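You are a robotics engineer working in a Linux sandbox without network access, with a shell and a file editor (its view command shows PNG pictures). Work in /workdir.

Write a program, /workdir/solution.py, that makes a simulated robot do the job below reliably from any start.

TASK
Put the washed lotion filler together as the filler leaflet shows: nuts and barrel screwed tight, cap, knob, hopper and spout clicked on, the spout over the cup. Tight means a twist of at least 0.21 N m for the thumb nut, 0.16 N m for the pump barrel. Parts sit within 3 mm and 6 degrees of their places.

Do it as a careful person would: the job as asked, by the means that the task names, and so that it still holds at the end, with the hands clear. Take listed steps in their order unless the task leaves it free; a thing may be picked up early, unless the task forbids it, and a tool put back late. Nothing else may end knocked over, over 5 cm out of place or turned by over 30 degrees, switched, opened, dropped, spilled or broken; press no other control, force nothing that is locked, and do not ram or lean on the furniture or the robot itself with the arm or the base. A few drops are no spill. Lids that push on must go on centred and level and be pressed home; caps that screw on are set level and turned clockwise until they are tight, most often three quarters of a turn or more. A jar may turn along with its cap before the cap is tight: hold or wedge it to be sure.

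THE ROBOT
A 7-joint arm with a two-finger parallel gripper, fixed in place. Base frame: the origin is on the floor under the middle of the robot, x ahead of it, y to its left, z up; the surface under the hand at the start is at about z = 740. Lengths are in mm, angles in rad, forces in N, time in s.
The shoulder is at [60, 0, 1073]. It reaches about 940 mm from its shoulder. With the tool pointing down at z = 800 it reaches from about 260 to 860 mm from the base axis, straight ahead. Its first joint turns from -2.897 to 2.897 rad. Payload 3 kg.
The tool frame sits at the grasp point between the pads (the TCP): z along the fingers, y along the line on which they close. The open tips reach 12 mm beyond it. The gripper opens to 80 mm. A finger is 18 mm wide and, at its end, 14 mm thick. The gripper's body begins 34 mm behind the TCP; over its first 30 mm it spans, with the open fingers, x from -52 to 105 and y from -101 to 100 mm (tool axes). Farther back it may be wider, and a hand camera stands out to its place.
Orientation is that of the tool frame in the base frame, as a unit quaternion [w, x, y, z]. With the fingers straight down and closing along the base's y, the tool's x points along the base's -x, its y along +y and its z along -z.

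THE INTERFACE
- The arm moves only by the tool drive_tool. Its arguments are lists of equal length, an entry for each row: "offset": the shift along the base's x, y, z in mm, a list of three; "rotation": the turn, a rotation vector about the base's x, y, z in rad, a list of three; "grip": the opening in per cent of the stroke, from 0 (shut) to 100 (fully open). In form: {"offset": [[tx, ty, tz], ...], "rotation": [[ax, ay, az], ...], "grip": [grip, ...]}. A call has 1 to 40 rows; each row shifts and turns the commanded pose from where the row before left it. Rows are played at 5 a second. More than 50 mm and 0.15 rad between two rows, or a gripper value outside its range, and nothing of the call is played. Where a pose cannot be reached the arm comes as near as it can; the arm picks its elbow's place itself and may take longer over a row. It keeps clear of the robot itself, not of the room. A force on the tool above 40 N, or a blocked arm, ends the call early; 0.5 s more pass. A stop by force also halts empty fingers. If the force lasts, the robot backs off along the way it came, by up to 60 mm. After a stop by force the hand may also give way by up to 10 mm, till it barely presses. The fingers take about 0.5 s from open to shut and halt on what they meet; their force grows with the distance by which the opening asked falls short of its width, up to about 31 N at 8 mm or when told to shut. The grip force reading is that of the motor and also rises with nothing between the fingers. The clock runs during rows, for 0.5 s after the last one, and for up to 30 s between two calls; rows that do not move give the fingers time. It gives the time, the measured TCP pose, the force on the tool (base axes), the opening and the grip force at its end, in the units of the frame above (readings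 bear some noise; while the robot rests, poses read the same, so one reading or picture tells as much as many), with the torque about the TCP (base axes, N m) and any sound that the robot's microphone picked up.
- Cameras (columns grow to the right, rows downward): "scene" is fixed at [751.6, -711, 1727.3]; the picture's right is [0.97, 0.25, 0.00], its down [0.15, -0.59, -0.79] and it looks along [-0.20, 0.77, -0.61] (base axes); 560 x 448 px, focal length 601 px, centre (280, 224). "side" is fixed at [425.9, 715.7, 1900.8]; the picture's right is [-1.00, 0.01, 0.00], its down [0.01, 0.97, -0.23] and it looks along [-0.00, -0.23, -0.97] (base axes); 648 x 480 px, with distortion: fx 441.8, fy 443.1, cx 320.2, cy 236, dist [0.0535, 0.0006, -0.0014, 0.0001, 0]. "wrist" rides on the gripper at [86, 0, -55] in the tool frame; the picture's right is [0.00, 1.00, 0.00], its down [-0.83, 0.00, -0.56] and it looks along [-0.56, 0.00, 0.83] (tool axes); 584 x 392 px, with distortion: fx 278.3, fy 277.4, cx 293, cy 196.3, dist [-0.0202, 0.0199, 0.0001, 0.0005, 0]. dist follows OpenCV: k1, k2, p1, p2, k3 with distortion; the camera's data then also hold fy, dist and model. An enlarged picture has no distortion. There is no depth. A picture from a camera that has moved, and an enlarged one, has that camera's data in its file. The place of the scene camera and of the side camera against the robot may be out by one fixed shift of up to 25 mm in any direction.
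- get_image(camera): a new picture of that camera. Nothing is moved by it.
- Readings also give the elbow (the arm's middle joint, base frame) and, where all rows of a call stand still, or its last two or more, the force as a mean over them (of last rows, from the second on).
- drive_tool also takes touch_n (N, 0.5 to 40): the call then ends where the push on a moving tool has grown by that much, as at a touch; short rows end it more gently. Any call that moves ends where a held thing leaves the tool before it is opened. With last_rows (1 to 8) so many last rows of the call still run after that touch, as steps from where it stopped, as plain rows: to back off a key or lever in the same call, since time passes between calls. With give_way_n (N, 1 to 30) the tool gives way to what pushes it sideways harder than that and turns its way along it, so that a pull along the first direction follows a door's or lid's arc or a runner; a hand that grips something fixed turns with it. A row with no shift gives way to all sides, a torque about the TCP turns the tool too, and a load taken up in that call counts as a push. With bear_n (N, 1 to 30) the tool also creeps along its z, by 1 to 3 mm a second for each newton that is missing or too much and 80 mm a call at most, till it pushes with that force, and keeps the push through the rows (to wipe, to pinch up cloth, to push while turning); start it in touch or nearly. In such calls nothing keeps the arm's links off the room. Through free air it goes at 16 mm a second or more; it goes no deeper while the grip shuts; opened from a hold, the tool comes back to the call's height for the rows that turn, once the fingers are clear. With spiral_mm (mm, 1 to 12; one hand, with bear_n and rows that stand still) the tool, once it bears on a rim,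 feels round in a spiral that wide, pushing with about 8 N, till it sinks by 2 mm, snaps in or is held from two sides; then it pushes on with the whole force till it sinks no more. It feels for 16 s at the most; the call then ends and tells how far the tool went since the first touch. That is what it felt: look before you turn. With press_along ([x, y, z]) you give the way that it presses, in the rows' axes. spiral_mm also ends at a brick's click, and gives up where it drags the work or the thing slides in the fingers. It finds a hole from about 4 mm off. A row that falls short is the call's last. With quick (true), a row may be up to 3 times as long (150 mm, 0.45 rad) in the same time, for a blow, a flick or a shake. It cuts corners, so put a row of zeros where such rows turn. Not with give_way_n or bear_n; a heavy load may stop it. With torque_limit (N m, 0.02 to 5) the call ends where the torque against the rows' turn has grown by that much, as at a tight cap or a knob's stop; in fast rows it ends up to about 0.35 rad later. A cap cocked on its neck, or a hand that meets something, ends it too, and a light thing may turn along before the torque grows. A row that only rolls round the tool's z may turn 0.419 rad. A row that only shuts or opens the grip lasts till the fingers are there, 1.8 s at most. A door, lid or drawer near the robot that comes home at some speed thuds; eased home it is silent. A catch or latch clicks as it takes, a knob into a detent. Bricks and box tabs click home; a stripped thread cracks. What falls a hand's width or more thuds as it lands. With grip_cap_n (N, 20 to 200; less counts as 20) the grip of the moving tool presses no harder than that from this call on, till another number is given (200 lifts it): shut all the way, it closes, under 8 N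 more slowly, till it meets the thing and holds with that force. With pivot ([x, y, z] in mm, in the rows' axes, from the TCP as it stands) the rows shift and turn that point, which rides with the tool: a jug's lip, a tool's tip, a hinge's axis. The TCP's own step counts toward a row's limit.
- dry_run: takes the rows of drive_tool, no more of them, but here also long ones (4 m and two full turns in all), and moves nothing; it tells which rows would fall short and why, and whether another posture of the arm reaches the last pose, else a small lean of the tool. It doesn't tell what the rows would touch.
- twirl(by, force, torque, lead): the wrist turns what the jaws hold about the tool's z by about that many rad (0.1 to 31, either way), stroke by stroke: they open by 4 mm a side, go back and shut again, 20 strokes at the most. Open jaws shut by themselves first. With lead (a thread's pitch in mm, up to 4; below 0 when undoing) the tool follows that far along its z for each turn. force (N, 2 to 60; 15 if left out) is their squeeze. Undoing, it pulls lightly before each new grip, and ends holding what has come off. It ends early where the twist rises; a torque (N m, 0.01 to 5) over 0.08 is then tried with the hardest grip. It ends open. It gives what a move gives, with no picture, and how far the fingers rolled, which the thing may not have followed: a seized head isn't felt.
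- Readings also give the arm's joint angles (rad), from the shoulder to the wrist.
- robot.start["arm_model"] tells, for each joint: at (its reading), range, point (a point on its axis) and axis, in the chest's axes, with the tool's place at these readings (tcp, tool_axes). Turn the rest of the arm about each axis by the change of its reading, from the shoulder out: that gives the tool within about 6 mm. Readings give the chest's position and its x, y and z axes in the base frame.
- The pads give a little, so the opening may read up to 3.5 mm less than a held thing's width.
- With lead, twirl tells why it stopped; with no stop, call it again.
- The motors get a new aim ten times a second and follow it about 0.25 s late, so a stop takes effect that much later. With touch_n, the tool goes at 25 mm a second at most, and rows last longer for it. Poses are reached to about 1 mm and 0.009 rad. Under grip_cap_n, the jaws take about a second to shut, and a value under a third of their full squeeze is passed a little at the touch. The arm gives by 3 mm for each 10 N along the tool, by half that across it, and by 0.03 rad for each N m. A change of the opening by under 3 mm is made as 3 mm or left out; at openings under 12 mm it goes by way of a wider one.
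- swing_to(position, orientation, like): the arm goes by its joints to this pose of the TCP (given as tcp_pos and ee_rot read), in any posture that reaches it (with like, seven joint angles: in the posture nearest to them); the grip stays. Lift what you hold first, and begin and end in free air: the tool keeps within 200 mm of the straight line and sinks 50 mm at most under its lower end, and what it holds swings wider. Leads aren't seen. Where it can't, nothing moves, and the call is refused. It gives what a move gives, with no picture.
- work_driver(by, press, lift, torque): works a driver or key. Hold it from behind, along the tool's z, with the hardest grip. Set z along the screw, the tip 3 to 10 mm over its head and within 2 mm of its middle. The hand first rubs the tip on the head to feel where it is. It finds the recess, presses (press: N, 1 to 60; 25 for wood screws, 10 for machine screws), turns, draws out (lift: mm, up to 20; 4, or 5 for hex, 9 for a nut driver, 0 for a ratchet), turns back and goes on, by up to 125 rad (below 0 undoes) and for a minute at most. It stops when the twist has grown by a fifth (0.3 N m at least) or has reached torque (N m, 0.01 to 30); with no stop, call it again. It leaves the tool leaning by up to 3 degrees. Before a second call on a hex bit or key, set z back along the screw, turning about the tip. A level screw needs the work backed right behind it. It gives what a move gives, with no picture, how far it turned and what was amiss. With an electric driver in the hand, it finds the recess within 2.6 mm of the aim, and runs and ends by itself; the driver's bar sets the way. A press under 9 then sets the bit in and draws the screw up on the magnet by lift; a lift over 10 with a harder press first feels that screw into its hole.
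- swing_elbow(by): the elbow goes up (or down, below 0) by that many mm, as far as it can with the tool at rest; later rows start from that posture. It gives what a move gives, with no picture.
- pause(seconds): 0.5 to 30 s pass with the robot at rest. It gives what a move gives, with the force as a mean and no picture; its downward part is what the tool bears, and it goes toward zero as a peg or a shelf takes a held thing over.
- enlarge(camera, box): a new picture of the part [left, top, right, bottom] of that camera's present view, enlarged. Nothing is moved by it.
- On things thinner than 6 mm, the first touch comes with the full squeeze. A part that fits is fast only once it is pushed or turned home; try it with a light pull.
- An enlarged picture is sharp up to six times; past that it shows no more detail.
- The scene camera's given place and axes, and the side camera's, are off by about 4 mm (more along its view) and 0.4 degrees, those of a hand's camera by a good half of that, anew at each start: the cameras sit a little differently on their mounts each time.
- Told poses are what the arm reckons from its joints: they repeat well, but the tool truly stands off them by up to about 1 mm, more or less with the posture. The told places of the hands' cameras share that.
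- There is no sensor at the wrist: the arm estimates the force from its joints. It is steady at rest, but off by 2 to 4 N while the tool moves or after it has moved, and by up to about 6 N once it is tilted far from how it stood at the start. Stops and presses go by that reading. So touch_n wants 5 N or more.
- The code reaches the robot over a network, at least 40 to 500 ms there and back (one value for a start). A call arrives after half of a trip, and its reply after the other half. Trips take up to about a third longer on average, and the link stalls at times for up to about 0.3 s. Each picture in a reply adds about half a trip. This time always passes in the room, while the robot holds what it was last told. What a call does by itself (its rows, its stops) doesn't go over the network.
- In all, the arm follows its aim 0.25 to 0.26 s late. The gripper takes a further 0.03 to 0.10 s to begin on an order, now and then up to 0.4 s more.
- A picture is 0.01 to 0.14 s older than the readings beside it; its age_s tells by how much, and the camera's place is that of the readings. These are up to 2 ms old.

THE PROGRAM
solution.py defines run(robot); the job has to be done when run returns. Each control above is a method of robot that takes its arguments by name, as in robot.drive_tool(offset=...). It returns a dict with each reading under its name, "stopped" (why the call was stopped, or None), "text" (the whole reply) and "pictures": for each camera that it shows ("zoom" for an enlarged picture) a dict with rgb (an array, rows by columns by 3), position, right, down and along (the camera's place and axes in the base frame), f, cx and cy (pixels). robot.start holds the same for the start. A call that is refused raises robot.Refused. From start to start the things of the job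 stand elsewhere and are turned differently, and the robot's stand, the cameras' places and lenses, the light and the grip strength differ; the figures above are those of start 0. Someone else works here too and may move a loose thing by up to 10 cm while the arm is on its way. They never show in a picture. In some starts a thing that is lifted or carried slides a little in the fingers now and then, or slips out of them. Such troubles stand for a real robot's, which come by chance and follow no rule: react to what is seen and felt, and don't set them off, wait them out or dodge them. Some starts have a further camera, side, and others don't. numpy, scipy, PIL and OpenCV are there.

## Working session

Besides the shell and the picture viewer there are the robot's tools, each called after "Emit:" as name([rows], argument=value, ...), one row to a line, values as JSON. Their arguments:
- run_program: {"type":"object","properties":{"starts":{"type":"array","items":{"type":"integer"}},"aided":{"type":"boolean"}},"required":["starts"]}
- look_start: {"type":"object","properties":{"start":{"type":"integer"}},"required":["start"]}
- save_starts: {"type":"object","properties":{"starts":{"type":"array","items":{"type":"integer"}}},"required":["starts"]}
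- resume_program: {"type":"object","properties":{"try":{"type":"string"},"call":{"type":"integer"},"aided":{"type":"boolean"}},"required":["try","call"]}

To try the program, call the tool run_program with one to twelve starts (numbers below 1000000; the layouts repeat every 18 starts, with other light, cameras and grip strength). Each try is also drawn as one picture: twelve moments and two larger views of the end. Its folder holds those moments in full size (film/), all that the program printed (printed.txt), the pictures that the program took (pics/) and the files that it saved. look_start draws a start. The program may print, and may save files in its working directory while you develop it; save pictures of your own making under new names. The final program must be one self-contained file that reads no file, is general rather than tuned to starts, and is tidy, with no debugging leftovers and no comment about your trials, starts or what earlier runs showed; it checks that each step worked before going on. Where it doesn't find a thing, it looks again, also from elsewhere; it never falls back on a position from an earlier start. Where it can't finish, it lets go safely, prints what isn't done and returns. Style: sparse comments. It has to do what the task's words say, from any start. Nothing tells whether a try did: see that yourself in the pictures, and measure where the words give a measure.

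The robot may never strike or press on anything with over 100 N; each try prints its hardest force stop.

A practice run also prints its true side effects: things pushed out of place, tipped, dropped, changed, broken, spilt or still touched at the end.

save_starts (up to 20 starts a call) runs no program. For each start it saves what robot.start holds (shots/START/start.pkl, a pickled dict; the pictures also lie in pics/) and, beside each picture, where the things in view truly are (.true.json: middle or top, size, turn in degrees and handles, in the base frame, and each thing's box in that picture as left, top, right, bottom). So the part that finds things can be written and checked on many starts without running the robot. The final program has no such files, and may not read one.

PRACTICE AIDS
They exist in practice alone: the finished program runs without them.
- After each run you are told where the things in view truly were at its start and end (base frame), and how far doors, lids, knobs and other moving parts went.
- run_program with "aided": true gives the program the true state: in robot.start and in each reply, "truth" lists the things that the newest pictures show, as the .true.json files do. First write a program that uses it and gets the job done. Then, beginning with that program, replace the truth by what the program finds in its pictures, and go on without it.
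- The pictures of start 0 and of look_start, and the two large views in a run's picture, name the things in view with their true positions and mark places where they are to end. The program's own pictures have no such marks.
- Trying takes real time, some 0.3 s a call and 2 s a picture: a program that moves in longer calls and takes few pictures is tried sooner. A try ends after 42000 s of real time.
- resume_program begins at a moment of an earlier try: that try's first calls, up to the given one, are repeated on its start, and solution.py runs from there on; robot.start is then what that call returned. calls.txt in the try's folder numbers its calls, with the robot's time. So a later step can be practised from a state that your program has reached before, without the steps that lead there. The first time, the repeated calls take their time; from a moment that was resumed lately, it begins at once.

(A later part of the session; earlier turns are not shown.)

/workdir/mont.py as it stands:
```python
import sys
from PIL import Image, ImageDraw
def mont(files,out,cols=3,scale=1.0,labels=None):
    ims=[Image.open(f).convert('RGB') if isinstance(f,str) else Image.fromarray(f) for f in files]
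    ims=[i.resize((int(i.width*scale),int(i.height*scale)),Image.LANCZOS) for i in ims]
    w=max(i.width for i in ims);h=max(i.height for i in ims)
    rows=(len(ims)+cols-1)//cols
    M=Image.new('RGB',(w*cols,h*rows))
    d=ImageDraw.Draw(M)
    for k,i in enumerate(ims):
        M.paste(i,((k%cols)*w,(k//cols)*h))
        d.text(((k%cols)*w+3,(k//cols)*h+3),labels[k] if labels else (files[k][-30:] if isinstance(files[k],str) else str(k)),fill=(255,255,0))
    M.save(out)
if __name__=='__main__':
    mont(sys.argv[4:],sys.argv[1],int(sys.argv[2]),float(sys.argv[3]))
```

Emit:
run_program(starts=[128,130,138,139,140,141,142,143,144,145,146,147], aided=true)

```text
start 128: the program ran to its end; ended at 2354 s after 1064 calls; force stops 0; side effects: none; picture: runs/049_start128/film.png
truly, at the start (base frame, mm): filler base middle [336.0, 392.0, 777.0], turned -47.0 degrees; valve block middle [257.0, 763.0, 759.0], turned -45.0 degrees; check valve middle [-6.0, 670.0, 759.0], turned -50.0 degrees; check valve middle [90.0, 626.0, 759.0], turned 47.0 degrees; gasket middle [146.0, 653.0, 755.0], turned -45.0 degrees; port cover middle [202.0, 708.0, 766.0], turned -45.0 degrees; piston middle [609.0, 258.0, 812.0], turned -45.0 degrees; dose collar middle [631.0, 185.0, 753.0], turned 137.0 degrees; drip cup middle [452.0, 252.0, 756.0], turned -71.0 degrees; hopper lid middle [540.0, 320.0, 760.0], turned -45.0 degrees; thumb nut middle [129.0, 554.0, 753.0], turned -164.0 degrees; thumb nut middle [207.0, 492.0, 751.0], turned 56.0 degrees; pump barrel middle [672.0, 334.0, 764.0], turned 67.0 degrees; barrel cap middle [543.0, 148.0, 754.0], turned 76.0 degrees; plunger knob middle [620.0, 127.0, 758.0], turned -168.0 degrees; spout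 middle [708.0, 283.0, 754.0], turned -179.0 degrees
truly, at the end (base frame, mm): filler base middle [336.0, 392.0, 777.0], turned -47.0 degrees; valve block middle [366.0, 420.0, 765.0], turned -47.0 degrees; check valve middle [403.0, 379.0, 777.0], turned -103.0 degrees; check valve middle [328.0, 460.0, 777.0], turned 34.0 degrees; gasket middle [365.0, 419.0, 781.0], turned -47.0 degrees; port cover middle [365.0, 419.0, 796.0], turned -47.0 degrees; piston middle [365.0, 419.0, 872.0], turned -15.0 degrees; dose collar middle [365.0, 419.0, 902.0], turned -155.0 degrees; drip cup middle [348.0, 328.0, 762.0], turned 29.0 degrees; hopper lid middle [328.0, 459.0, 911.0], turned 26.0 degrees; thumb nut middle [296.0, 492.0, 801.0], turned -175.0 degrees; thumb nut middle [433.0, 347.0, 801.0], turned -28.0 degrees; pump barrel middle [365.0, 419.0, 841.0], turned 14.0 degrees; barrel cap middle [365.0, 419.0, 885.0], turned -5.0 degrees; plunger knob middle [365.0, 419.0, 939.0], turned -108.0 degrees; spout middle [377.0, 355.0, 827.0], turned -47.0 degrees
[67] valve 1: the valve 1 is not where it was
[702] spout: the spout slipped out of the fingers
[827] spout: the spout slipped out of the fingers
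end 1064 calls 2354 s, cpu 266

start 130: the program ran to its end; ended at 1044 s after 531 calls; force stops 0; side effects: none; picture: runs/049_start130/film.png
truly, at the start (base frame, mm): filler base middle [381.0, 467.0, 777.0], turned -53.0 degrees; valve block middle [221.0, 728.0, 759.0], turned -45.0 degrees; check valve middle [-31.0, 645.0, 759.0], turned 93.0 degrees; check valve middle [41.0, 604.0, 759.0], turned 143.0 degrees; gasket middle [111.0, 617.0, 755.0], turned -45.0 degrees; port cover middle [166.0, 672.0, 766.0], turned -45.0 degrees; piston middle [578.0, 225.0, 812.0], turned -46.0 degrees; dose collar middle [587.0, 128.0, 753.0], turned 145.0 degrees; drip cup middle [435.0, 214.0, 756.0], turned -46.0 degrees; hopper lid middle [510.0, 288.0, 760.0], turned -46.0 degrees; thumb nut middle [54.0, 536.0, 753.0], turned 14.0 degrees; thumb nut middle [220.0, 382.0, 748.0], turned 69.0 degrees; pump barrel middle [630.0, 256.0, 764.0], turned 104.0 degrees; barrel cap middle [500.0, 121.0, 754.0], turned 65.0 degrees; plunger knob middle [580.0, 65.0, 758.0], turned -46.0 degrees; spout middle [686.0, 158.0, 752.0], turned -95.0 degrees
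truly, at the end (base frame, mm): filler base middle [381.0, 467.0, 777.0], turned -53.0 degrees; valve block middle [413.0, 491.0, 765.0], turned -53.0 degrees; check valve middle [446.0, 447.0, 777.0], turned 64.0 degrees; check valve middle [381.0, 535.0, 777.0], turned 111.0 degrees; gasket middle [519.0, 451.0, 804.0], turned -55.0 degrees; port cover middle [166.0, 672.0, 766.0], turned -45.0 degrees; piston middle [578.0, 225.0, 812.0], turned -46.0 degrees; dose collar middle [587.0, 128.0, 753.0], turned 145.0 degrees; drip cup middle [435.0, 214.0, 756.0], turned -46.0 degrees; hopper lid middle [510.0, 288.0, 760.0], turned -46.0 degrees; thumb nut middle [54.0, 536.0, 753.0], turned 14.0 degrees; thumb nut middle [220.0, 382.0, 748.0], turned 69.0 degrees; pump barrel middle [630.0, 256.0, 764.0], turned 165.0 degrees; barrel cap middle [500.0, 121.0, 754.0], turned 65.0 degrees; plunger knob middle [580.0, 65.0, 758.0], turned -46.0 degrees; spout middle [686.0, 158.0, 752.0], turned -95.0 degrees
[151] gasket: the gasket does not sit in its place
[202] gasket: the gasket slipped out of the fingers
[247] gasket: the gasket is not to be seen
[292] gasket: the gasket is not to be seen
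[331] gasket: the gasket is not to be seen
[370] gasket: the gasket is not to be seen
[411] gasket: the gasket is not to be seen
[450] gasket: the gasket is not to be seen
[489] gasket: the gasket is not to be seen
[528] gasket: the gasket is not to be seen
[528] Stopped: gave up on the gasket. Not done: gasket, cover, nut 1, nut 2, barrel, piston, cap, collar, knob, cup, spout, hopper, lid.
end 531 calls 1044 s, cpu 175

start 138: the program ran to its end; ended at 1703 s after 699 calls; force stops 0; side effects: none; picture: runs/049_start138/film.png
truly, at the start (base frame, mm): filler base middle [297.0, 454.0, 777.0], turned -44.0 degrees; valve block middle [210.0, 777.0, 759.0], turned -48.0 degrees; check valve middle [-28.0, 699.0, 759.0], turned -48.0 degrees; check valve middle [-3.0, 646.0, 759.0], turned 122.0 degrees; gasket middle [93.0, 673.0, 755.0], turned -48.0 degrees; port cover middle [152.0, 725.0, 766.0], turned -48.0 degrees; piston middle [556.0, 251.0, 812.0], turned -45.0 degrees; dose collar middle [628.0, 161.0, 753.0], turned 176.0 degrees; drip cup middle [425.0, 208.0, 756.0], turned 46.0 degrees; hopper lid middle [486.0, 275.0, 760.0], turned 50.0 degrees; thumb nut middle [31.0, 596.0, 753.0], turned 112.0 degrees; thumb nut middle [86.0, 522.0, 754.0], turned -152.0 degrees; pump barrel middle [592.0, 301.0, 764.0], turned -173.0 degrees; barrel cap middle [479.0, 173.0, 754.0], turned -45.0 degrees; plunger knob middle [559.0, 168.0, 758.0], turned 172.0 degrees; spout middle [671.0, 234.0, 778.0], turned -45.0 degrees
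truly, at the end (base frame, mm): filler base middle [297.0, 454.0, 777.0], turned -44.0 degrees; valve block middle [325.0, 483.0, 765.0], turned -44.0 degrees; check valve middle [364.0, 444.0, 777.0], turned -59.0 degrees; check valve middle [285.0, 521.0, 777.0], turned 98.0 degrees; gasket middle [325.0, 482.0, 781.0], turned -45.0 degrees; port cover middle [325.0, 482.0, 796.0], turned -45.0 degrees; piston middle [325.0, 482.0, 872.0], turned -16.0 degrees; dose collar middle [324.0, 482.0, 902.0], turned -35.0 degrees; drip cup middle [311.0, 390.0, 762.0], turned 85.0 degrees; hopper lid middle [286.0, 521.0, 911.0], turned -6.0 degrees; thumb nut middle [396.0, 412.0, 801.0], turned 141.0 degrees; thumb nut middle [254.0, 552.0, 801.0], turned 157.0 degrees; pump barrel middle [325.0, 482.0, 841.0], turned 16.0 degrees; barrel cap middle [325.0, 482.0, 885.0], turned 15.0 degrees; plunger knob middle [325.0, 482.0, 939.0], turned -154.0 degrees; spout middle [340.0, 418.0, 827.0], turned -44.0 degrees
end 699 calls 1703 s, cpu 63

start 139: the program ran to its end; ended at 2057 s after 849 calls; force stops 0; side effects: none; picture: runs/049_start139/film.png
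truly, at the start (base frame, mm): filler base middle [402.0, 551.0, 777.0], turned 133.0 degrees; valve block middle [207.0, 776.0, 759.0], turned -44.0 degrees; check valve middle [-12.0, 680.0, 759.0], turned -124.0 degrees; check valve middle [22.0, 635.0, 759.0], turned -44.0 degrees; gasket middle [98.0, 664.0, 755.0], turned -44.0 degrees; port cover middle [107.0, 767.0, 765.0], turned -46.0 degrees; piston middle [573.0, 293.0, 812.0], turned -45.0 degrees; dose collar middle [548.0, 144.0, 753.0], turned 28.0 degrees; drip cup middle [431.0, 281.0, 756.0], turned -45.0 degrees; hopper lid middle [505.0, 355.0, 760.0], turned -45.0 degrees; thumb nut middle [71.0, 587.0, 753.0], turned -44.0 degrees; thumb nut middle [208.0, 553.0, 751.0], turned -102.0 degrees; pump barrel middle [593.0, 345.0, 764.0], turned 40.0 degrees; barrel cap middle [496.0, 216.0, 754.0], turned -45.0 degrees; plunger knob middle [696.0, 260.0, 758.0], turned 91.0 degrees; spout middle [659.0, 308.0, 754.0], turned -134.0 degrees
truly, at the end (base frame, mm): filler base middle [402.0, 550.0, 777.0], turned 133.0 degrees; valve block middle [373.0, 523.0, 765.0], turned -47.0 degrees; check valve middle [334.0, 562.0, 777.0], turned -150.0 degrees; check valve middle [411.0, 483.0, 777.0], turned -86.0 degrees; gasket middle [373.0, 522.0, 781.0], turned -46.0 degrees; port cover middle [373.0, 522.0, 796.0], turned 133.0 degrees; piston middle [373.0, 522.0, 872.0], turned -16.0 degrees; dose collar middle [373.0, 523.0, 902.0], turned 70.0 degrees; drip cup middle [390.0, 613.0, 762.0], turned -34.0 degrees; hopper lid middle [411.0, 483.0, 911.0], turned 9.0 degrees; thumb nut middle [442.0, 450.0, 801.0], turned -152.0 degrees; thumb nut middle [304.0, 595.0, 801.0], turned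 -142.0 degrees; pump barrel middle [373.0, 522.0, 841.0], turned -156.0 degrees; barrel cap middle [373.0, 522.0, 885.0], turned 6.0 degrees; plunger knob middle [373.0, 522.0, 939.0], turned 129.0 degrees; spout middle [361.0, 585.0, 827.0], turned 130.0 degrees
[599] spout: there is no hold on the spout
end 849 calls 2057 s, cpu 129

start 140: the program ran to its end; ended at 1964 s after 742 calls; force stops 0; side effects: none; picture: runs/049_start140/film.png
truly, at the start (base frame, mm): filler base middle [337.0, 481.0, 777.0], turned -46.0 degrees; valve block middle [171.0, 774.0, 759.0], turned -43.0 degrees; check valve middle [-59.0, 675.0, 759.0], turned -43.0 degrees; check valve middle [-1.0, 609.0, 759.0], turned -152.0 degrees; gasket middle [65.0, 660.0, 755.0], turned -43.0 degrees; port cover middle [118.0, 717.0, 766.0], turned -43.0 degrees; piston middle [548.0, 253.0, 812.0], turned -43.0 degrees; dose collar middle [568.0, 196.0, 753.0], turned 145.0 degrees; drip cup middle [401.0, 219.0, 756.0], turned -85.0 degrees; hopper lid middle [497.0, 336.0, 760.0], turned 140.0 degrees; thumb nut middle [32.0, 546.0, 754.0], turned -133.0 degrees; thumb nut middle [153.0, 444.0, 748.0], turned -137.0 degrees; pump barrel middle [639.0, 304.0, 764.0], turned -165.0 degrees; barrel cap middle [473.0, 173.0, 754.0], turned -43.0 degrees; plunger knob middle [540.0, 156.0, 758.0], turned 108.0 degrees; spout middle [663.0, 240.0, 778.0], turned -43.0 degrees
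truly, at the end (base frame, mm): filler base middle [338.0, 480.0, 777.0], turned -46.0 degrees; valve block middle [367.0, 509.0, 765.0], turned -46.0 degrees; check valve middle [329.0, 549.0, 777.0], turned -65.0 degrees; check valve middle [405.0, 469.0, 777.0], turned 180.0 degrees; gasket middle [367.0, 507.0, 781.0], turned -46.0 degrees; port cover middle [367.0, 508.0, 796.0], turned -46.0 degrees; piston middle [367.0, 508.0, 872.0], turned -17.0 degrees; dose collar middle [367.0, 508.0, 902.0], turned 179.0 degrees; drip cup middle [351.0, 416.0, 762.0], turned -56.0 degrees; hopper lid middle [330.0, 547.0, 911.0], turned 60.0 degrees; thumb nut middle [436.0, 435.0, 801.0], turned 172.0 degrees; thumb nut middle [297.0, 580.0, 801.0], turned -143.0 degrees; pump barrel middle [367.0, 508.0, 841.0], turned 10.0 degrees; barrel cap middle [367.0, 508.0, 885.0], turned 19.0 degrees; plunger knob middle [367.0, 508.0, 939.0], turned 144.0 degrees; spout middle [381.0, 444.0, 827.0], turned -46.0 degrees
end 742 calls 1964 s, cpu 61

start 141: the program ran to its end; ended at 2362 s after 965 calls; force stops 0; side effects: none; picture: runs/049_start141/film.png
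truly, at the start (base frame, mm): filler base middle [472.0, 67.0, 777.0], turned -178.0 degrees; valve block middle [621.0, 378.0, 759.0], turned -87.0 degrees; check valve middle [382.0, 442.0, 759.0], turned 148.0 degrees; check valve middle [361.0, 394.0, 759.0], turned 54.0 degrees; gasket middle [466.0, 371.0, 755.0], turned -87.0 degrees; port cover middle [544.0, 375.0, 766.0], turned -87.0 degrees; piston middle [513.0, -248.0, 812.0], turned -90.0 degrees; dose collar middle [507.0, -304.0, 753.0], turned 15.0 degrees; drip cup middle [403.0, -156.0, 756.0], turned -90.0 degrees; hopper lid middle [508.0, -156.0, 760.0], turned -90.0 degrees; thumb nut middle [384.0, 323.0, 753.0], turned -148.0 degrees; thumb nut middle [431.0, 193.0, 748.0], turned -106.0 degrees; pump barrel middle [618.0, -259.0, 764.0], turned 139.0 degrees; barrel cap middle [395.0, -235.0, 754.0], turned -50.0 degrees; plunger knob middle [385.0, -352.0, 758.0], turned 109.0 degrees; spout middle [573.0, -349.0, 754.0], turned 123.0 degrees
truly, at the end (base frame, mm): filler base middle [472.0, 68.0, 777.0], turned -178.0 degrees; valve block middle [473.0, 27.0, 765.0], turned -178.0 degrees; check valve middle [419.0, 25.0, 777.0], turned 99.0 degrees; check valve middle [528.0, 29.0, 777.0], turned 10.0 degrees; gasket middle [474.0, 27.0, 781.0], turned -178.0 degrees; port cover middle [473.0, 28.0, 796.0], turned -178.0 degrees; piston middle [473.0, 28.0, 872.0], turned -64.0 degrees; dose collar middle [473.0, 28.0, 902.0], turned 76.0 degrees; drip cup middle [415.0, 100.0, 762.0], turned 8.0 degrees; hopper lid middle [528.0, 29.0, 911.0], turned -72.0 degrees; thumb nut middle [573.0, 31.0, 801.0], turned 146.0 degrees; thumb nut middle [373.0, 24.0, 801.0], turned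 167.0 degrees; pump barrel middle [473.0, 28.0, 841.0], turned -1.0 degrees; barrel cap middle [473.0, 28.0, 885.0], turned -32.0 degrees; plunger knob middle [473.0, 28.0, 939.0], turned 156.0 degrees; spout middle [418.0, 60.0, 827.0], turned -180.0 degrees
[44] block: the block slipped out of the fingers
[647] spout: the arm stopped on its way: out of reach
[747] spout: the arm stopped on its way: out of reach
end 965 calls 2361 s, cpu 217

start 142: the program ran to its end; ended at 2360 s after 944 calls; force stops 0; side effects: none; picture: runs/049_start142/film.png
truly, at the start (base frame, mm): filler base middle [345.0, 492.0, 777.0], turned -55.0 degrees; valve block middle [156.0, 772.0, 759.0], turned -40.0 degrees; check valve middle [-68.0, 658.0, 759.0], turned -40.0 degrees; check valve middle [-2.0, 628.0, 759.0], turned -44.0 degrees; gasket middle [57.0, 652.0, 755.0], turned -40.0 degrees; port cover middle [106.0, 712.0, 766.0], turned -40.0 degrees; piston middle [538.0, 258.0, 812.0], turned -45.0 degrees; dose collar middle [514.0, 158.0, 753.0], turned 24.0 degrees; drip cup middle [395.0, 245.0, 756.0], turned -45.0 degrees; hopper lid middle [494.0, 333.0, 760.0], turned -144.0 degrees; thumb nut middle [36.0, 573.0, 753.0], turned -40.0 degrees; thumb nut middle [187.0, 439.0, 748.0], turned -176.0 degrees; pump barrel middle [595.0, 310.0, 764.0], turned -100.0 degrees; barrel cap middle [460.0, 180.0, 754.0], turned -45.0 degrees; plunger knob middle [536.0, 88.0, 758.0], turned 141.0 degrees; spout middle [641.0, 176.0, 752.0], turned -163.0 degrees
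truly, at the end (base frame, mm): filler base middle [344.0, 492.0, 777.0], turned -55.0 degrees; valve block middle [377.0, 514.0, 765.0], turned -55.0 degrees; check valve middle [346.0, 560.0, 777.0], turned -81.0 degrees; check valve middle [409.0, 469.0, 777.0], turned -66.0 degrees; gasket middle [377.0, 515.0, 781.0], turned -55.0 degrees; port cover middle [377.0, 514.0, 796.0], turned -55.0 degrees; piston middle [377.0, 514.0, 872.0], turned -13.0 degrees; dose collar middle [376.0, 514.0, 902.0], turned 85.0 degrees; drip cup middle [347.0, 427.0, 762.0], turned -25.0 degrees; hopper lid middle [345.0, 559.0, 911.0], turned -99.0 degrees; thumb nut middle [434.0, 432.0, 801.0], turned -149.0 degrees; thumb nut middle [320.0, 597.0, 801.0], turned 168.0 degrees; pump barrel middle [377.0, 514.0, 841.0], turned 159.0 degrees; barrel cap middle [377.0, 514.0, 885.0], turned -5.0 degrees; plunger knob middle [377.0, 514.0, 939.0], turned -162.0 degrees; spout middle [380.0, 449.0, 827.0], turned -54.0 degrees
[787] spout: the spout cannot be brought to its seat
end 944 calls 2360 s, cpu 140

start 143: the program ran to its end; ended at 1001 s after 520 calls; force stops 0; side effects: none; picture: runs/049_start143/film.png
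truly, at the start (base frame, mm): filler base middle [306.0, 524.0, 777.0], turned -132.0 degrees; valve block middle [240.0, 812.0, 759.0], turned -57.0 degrees; check valve middle [-28.0, 768.0, 759.0], turned -23.0 degrees; check valve middle [28.0, 716.0, 759.0], turned -57.0 degrees; gasket middle [109.0, 728.0, 755.0], turned -57.0 degrees; port cover middle [174.0, 770.0, 766.0], turned -57.0 degrees; piston middle [538.0, 329.0, 812.0], turned -45.0 degrees; dose collar middle [564.0, 223.0, 753.0], turned -33.0 degrees; drip cup middle [395.0, 316.0, 756.0], turned -45.0 degrees; hopper lid middle [457.0, 371.0, 760.0], turned 127.0 degrees; thumb nut middle [65.0, 659.0, 753.0], turned -57.0 degrees; thumb nut middle [67.0, 606.0, 753.0], turned 31.0 degrees; pump barrel middle [615.0, 372.0, 764.0], turned -143.0 degrees; barrel cap middle [473.0, 238.0, 754.0], turned 24.0 degrees; plunger knob middle [525.0, 186.0, 758.0], turned -45.0 degrees; spout middle [687.0, 283.0, 752.0], turned -144.0 degrees
truly, at the end (base frame, mm): filler base middle [281.0, 579.0, 784.0], turned 177.0 degrees; valve block middle [309.0, 463.0, 790.0], turned -135.0 degrees; check valve middle [-28.0, 768.0, 759.0], turned -23.0 degrees; check valve middle [28.0, 716.0, 759.0], turned -57.0 degrees; gasket middle [100.0, 761.0, 755.0], turned -52.0 degrees; port cover middle [175.0, 772.0, 766.0], turned -56.0 degrees; piston middle [538.0, 329.0, 812.0], turned -45.0 degrees; dose collar middle [564.0, 223.0, 753.0], turned -33.0 degrees; drip cup middle [395.0, 316.0, 756.0], turned -45.0 degrees; hopper lid middle [457.0, 371.0, 760.0], turned 127.0 degrees; thumb nut middle [65.0, 659.0, 753.0], turned -57.0 degrees; thumb nut middle [67.0, 606.0, 753.0], turned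 31.0 degrees; pump barrel middle [615.0, 372.0, 764.0], turned -143.0 degrees; barrel cap middle [473.0, 238.0, 754.0], turned 24.0 degrees; plunger knob middle [525.0, 186.0, 758.0], turned -45.0 degrees; spout middle [687.0, 283.0, 752.0], turned -144.0 degrees
[91] block: the block does not go in
[94] block: the block slipped out of the fingers
[151] block: the base is not where it was
[204] block: the block is not to be seen
[256] block: the block is not to be seen
[313] block: the block is not to be seen
[364] block: the block is not to be seen
[415] block: the block is not to be seen
[466] block: the block is not to be seen
[517] block: the block is not to be seen
[517] Stopped: gave up on the block. Not done: block, valve 1, valve 2, gasket, cover, nut 1, nut 2, barrel, piston, cap, collar, knob, cup, spout, hopper, lid.
end 520 calls 1001 s, cpu 190

start 144: the program ran to its end; ended at 2362 s after 908 calls; force stops 0; side effects: none; picture: runs/049_start144/film.png
truly, at the start (base frame, mm): filler base middle [361.0, 452.0, 777.0], turned -46.0 degrees; valve block middle [213.0, 739.0, 759.0], turned -45.0 degrees; check valve middle [-35.0, 633.0, 759.0], turned 179.0 degrees; check valve middle [46.0, 601.0, 759.0], turned 134.0 degrees; gasket middle [103.0, 629.0, 755.0], turned -45.0 degrees; port cover middle [158.0, 684.0, 766.0], turned -45.0 degrees; piston middle [576.0, 221.0, 812.0], turned -45.0 degrees; dose collar middle [602.0, 112.0, 753.0], turned -135.0 degrees; drip cup middle [415.0, 220.0, 756.0], turned -117.0 degrees; hopper lid middle [501.0, 309.0, 760.0], turned -5.0 degrees; thumb nut middle [74.0, 553.0, 753.0], turned -45.0 degrees; thumb nut middle [213.0, 385.0, 748.0], turned -146.0 degrees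; pump barrel middle [647.0, 292.0, 792.0], turned -45.0 degrees; barrel cap middle [498.0, 143.0, 754.0], turned -45.0 degrees; plunger knob middle [534.0, 97.0, 758.0], turned 118.0 degrees; spout middle [657.0, 210.0, 754.0], turned 82.0 degrees
truly, at the end (base frame, mm): filler base middle [361.0, 451.0, 777.0], turned -46.0 degrees; valve block middle [390.0, 479.0, 765.0], turned -46.0 degrees; check valve middle [428.0, 440.0, 777.0], turned 128.0 degrees; check valve middle [352.0, 519.0, 777.0], turned 122.0 degrees; gasket middle [389.0, 480.0, 781.0], turned -46.0 degrees; port cover middle [389.0, 480.0, 796.0], turned -46.0 degrees; piston middle [389.0, 479.0, 872.0], turned -11.0 degrees; dose collar middle [389.0, 479.0, 902.0], turned -67.0 degrees; drip cup middle [375.0, 388.0, 762.0], turned -84.0 degrees; hopper lid middle [351.0, 520.0, 911.0], turned 37.0 degrees; thumb nut middle [459.0, 407.0, 801.0], turned -139.0 degrees; thumb nut middle [320.0, 551.0, 801.0], turned -140.0 degrees; pump barrel middle [389.0, 480.0, 841.0], turned 22.0 degrees; barrel cap middle [389.0, 480.0, 885.0], turned 36.0 degrees; plunger knob middle [389.0, 479.0, 939.0], turned 165.0 degrees; spout middle [401.0, 418.0, 827.0], turned -49.0 degrees
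[672] spout: the spout is not home
[721] spout: the spout is not home
[760] spout: the spout is not home
end 908 calls 2362 s, cpu 238

start 145: the program ran to its end; ended at 2130 s after 926 calls; force stops 0; side effects: none; picture: runs/049_start145/film.png
truly, at the start (base frame, mm): filler base middle [340.0, 535.0, 777.0], turned -162.0 degrees; valve block middle [198.0, 810.0, 759.0], turned -54.0 degrees; check valve middle [-16.0, 746.0, 759.0], turned -96.0 degrees; check valve middle [-8.0, 701.0, 759.0], turned -54.0 degrees; gasket middle [72.0, 718.0, 755.0], turned -54.0 degrees; port cover middle [111.0, 787.0, 766.0], turned 117.0 degrees; piston middle [538.0, 329.0, 812.0], turned -45.0 degrees; dose collar middle [537.0, 243.0, 753.0], turned -168.0 degrees; drip cup middle [401.0, 303.0, 756.0], turned 138.0 degrees; hopper lid middle [448.0, 375.0, 760.0], turned 155.0 degrees; thumb nut middle [32.0, 646.0, 753.0], turned -54.0 degrees; thumb nut middle [87.0, 573.0, 753.0], turned -107.0 degrees; pump barrel middle [571.0, 379.0, 764.0], turned 53.0 degrees; barrel cap middle [460.0, 251.0, 754.0], turned -45.0 degrees; plunger knob middle [603.0, 325.0, 758.0], turned 132.0 degrees; spout middle [643.0, 288.0, 754.0], turned -145.0 degrees
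truly, at the end (base frame, mm): filler base middle [340.0, 535.0, 777.0], turned -163.0 degrees; valve block middle [353.0, 497.0, 765.0], turned -163.0 degrees; check valve middle [405.0, 513.0, 777.0], turned -147.0 degrees; check valve middle [301.0, 481.0, 777.0], turned -84.0 degrees; gasket middle [352.0, 496.0, 781.0], turned -162.0 degrees; port cover middle [353.0, 496.0, 796.0], turned -163.0 degrees; piston middle [353.0, 496.0, 872.0], turned -17.0 degrees; dose collar middle [353.0, 496.0, 902.0], turned -153.0 degrees; drip cup middle [277.0, 551.0, 762.0], turned -173.0 degrees; hopper lid middle [405.0, 512.0, 911.0], turned 144.0 degrees; thumb nut middle [448.0, 526.0, 801.0], turned -147.0 degrees; thumb nut middle [257.0, 467.0, 801.0], turned 175.0 degrees; pump barrel middle [353.0, 496.0, 841.0], turned -20.0 degrees; barrel cap middle [353.0, 496.0, 885.0], turned -16.0 degrees; plunger knob middle [353.0, 496.0, 939.0], turned -128.0 degrees; spout middle [290.0, 513.0, 827.0], turned -163.0 degrees
[65] valve 1: the valve 1 is not where it was
[810] hopper: the hopper slipped out of the fingers
end 926 calls 2130 s, cpu 106

start 146: the program ran to its end; ended at 1822 s after 757 calls; force stops 0; side effects: none; picture: runs/049_start146/film.png
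truly, at the start (base frame, mm): filler base middle [336.0, 392.0, 777.0], turned -47.0 degrees; valve block middle [257.0, 763.0, 759.0], turned -45.0 degrees; check valve middle [-6.0, 670.0, 759.0], turned -50.0 degrees; check valve middle [90.0, 626.0, 759.0], turned 47.0 degrees; gasket middle [146.0, 653.0, 755.0], turned -45.0 degrees; port cover middle [202.0, 708.0, 766.0], turned -45.0 degrees; piston middle [609.0, 258.0, 812.0], turned -45.0 degrees; dose collar middle [631.0, 185.0, 753.0], turned 137.0 degrees; drip cup middle [452.0, 252.0, 756.0], turned -71.0 degrees; hopper lid middle [540.0, 320.0, 760.0], turned -45.0 degrees; thumb nut middle [129.0, 554.0, 753.0], turned -164.0 degrees; thumb nut middle [207.0, 492.0, 751.0], turned 56.0 degrees; pump barrel middle [672.0, 334.0, 764.0], turned 67.0 degrees; barrel cap middle [543.0, 148.0, 754.0], turned 76.0 degrees; plunger knob middle [620.0, 127.0, 758.0], turned -168.0 degrees; spout middle [708.0, 283.0, 754.0], turned -179.0 degrees
truly, at the end (base frame, mm): filler base middle [336.0, 392.0, 777.0], turned -47.0 degrees; valve block middle [364.0, 420.0, 765.0], turned -47.0 degrees; check valve middle [326.0, 461.0, 777.0], turned -78.0 degrees; check valve middle [401.0, 380.0, 777.0], turned 54.0 degrees; gasket middle [366.0, 420.0, 781.0], turned -47.0 degrees; port cover middle [364.0, 420.0, 796.0], turned -47.0 degrees; piston middle [364.0, 420.0, 872.0], turned -11.0 degrees; dose collar middle [364.0, 419.0, 902.0], turned -162.0 degrees; drip cup middle [349.0, 329.0, 762.0], turned -63.0 degrees; hopper lid middle [326.0, 460.0, 911.0], turned 26.0 degrees; thumb nut middle [296.0, 493.0, 801.0], turned -179.0 degrees; thumb nut middle [434.0, 347.0, 801.0], turned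 -87.0 degrees; pump barrel middle [364.0, 420.0, 841.0], turned 126.0 degrees; barrel cap middle [364.0, 420.0, 885.0], turned 138.0 degrees; plunger knob middle [364.0, 420.0, 939.0], turned -124.0 degrees; spout middle [377.0, 356.0, 827.0], turned -47.0 degrees
end 757 calls 1822 s, cpu 87

start 147: the program ran to its end; ended at 2192 s after 831 calls; force stops 0; side effects: none; picture: runs/049_start147/film.png
truly, at the start (base frame, mm): filler base middle [405.0, 477.0, 777.0], turned -43.0 degrees; valve block middle [232.0, 771.0, 759.0], turned -45.0 degrees; check valve middle [9.0, 682.0, 759.0], turned 59.0 degrees; check valve middle [45.0, 633.0, 759.0], turned -45.0 degrees; gasket middle [122.0, 661.0, 755.0], turned -45.0 degrees; port cover middle [174.0, 732.0, 766.0], turned 137.0 degrees; piston middle [609.0, 258.0, 812.0], turned -45.0 degrees; dose collar middle [666.0, 165.0, 753.0], turned 88.0 degrees; drip cup middle [455.0, 251.0, 756.0], turned 57.0 degrees; hopper lid middle [540.0, 344.0, 760.0], turned 137.0 degrees; thumb nut middle [91.0, 611.0, 753.0], turned 120.0 degrees; thumb nut middle [250.0, 426.0, 748.0], turned -25.0 degrees; pump barrel middle [696.0, 281.0, 764.0], turned 47.0 degrees; barrel cap middle [531.0, 180.0, 754.0], turned -45.0 degrees; plunger knob middle [623.0, 135.0, 758.0], turned 25.0 degrees; spout middle [750.0, 225.0, 752.0], turned -151.0 degrees
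truly, at the end (base frame, mm): filler base middle [405.0, 476.0, 777.0], turned -43.0 degrees; valve block middle [432.0, 505.0, 765.0], turned -42.0 degrees; check valve middle [472.0, 468.0, 777.0], turned 61.0 degrees; check valve middle [391.0, 543.0, 777.0], turned -85.0 degrees; gasket middle [432.0, 506.0, 781.0], turned -43.0 degrees; port cover middle [432.0, 505.0, 796.0], turned -43.0 degrees; piston middle [431.0, 505.0, 872.0], turned -15.0 degrees; dose collar middle [431.0, 505.0, 902.0], turned 54.0 degrees; drip cup middle [422.0, 412.0, 762.0], turned 87.0 degrees; hopper lid middle [391.0, 542.0, 911.0], turned 53.0 degrees; thumb nut middle [358.0, 573.0, 801.0], turned 96.0 degrees; thumb nut middle [505.0, 438.0, 801.0], turned -92.0 degrees; pump barrel middle [432.0, 505.0, 841.0], turned -84.0 degrees; barrel cap middle [432.0, 505.0, 885.0], turned 8.0 degrees; plunger knob middle [431.0, 505.0, 939.0], turned 70.0 degrees; spout middle [449.0, 443.0, 827.0], turned -43.0 degrees
[412] barrel: the barrel is not where it was
end 831 calls 2192 s, cpu 111
```

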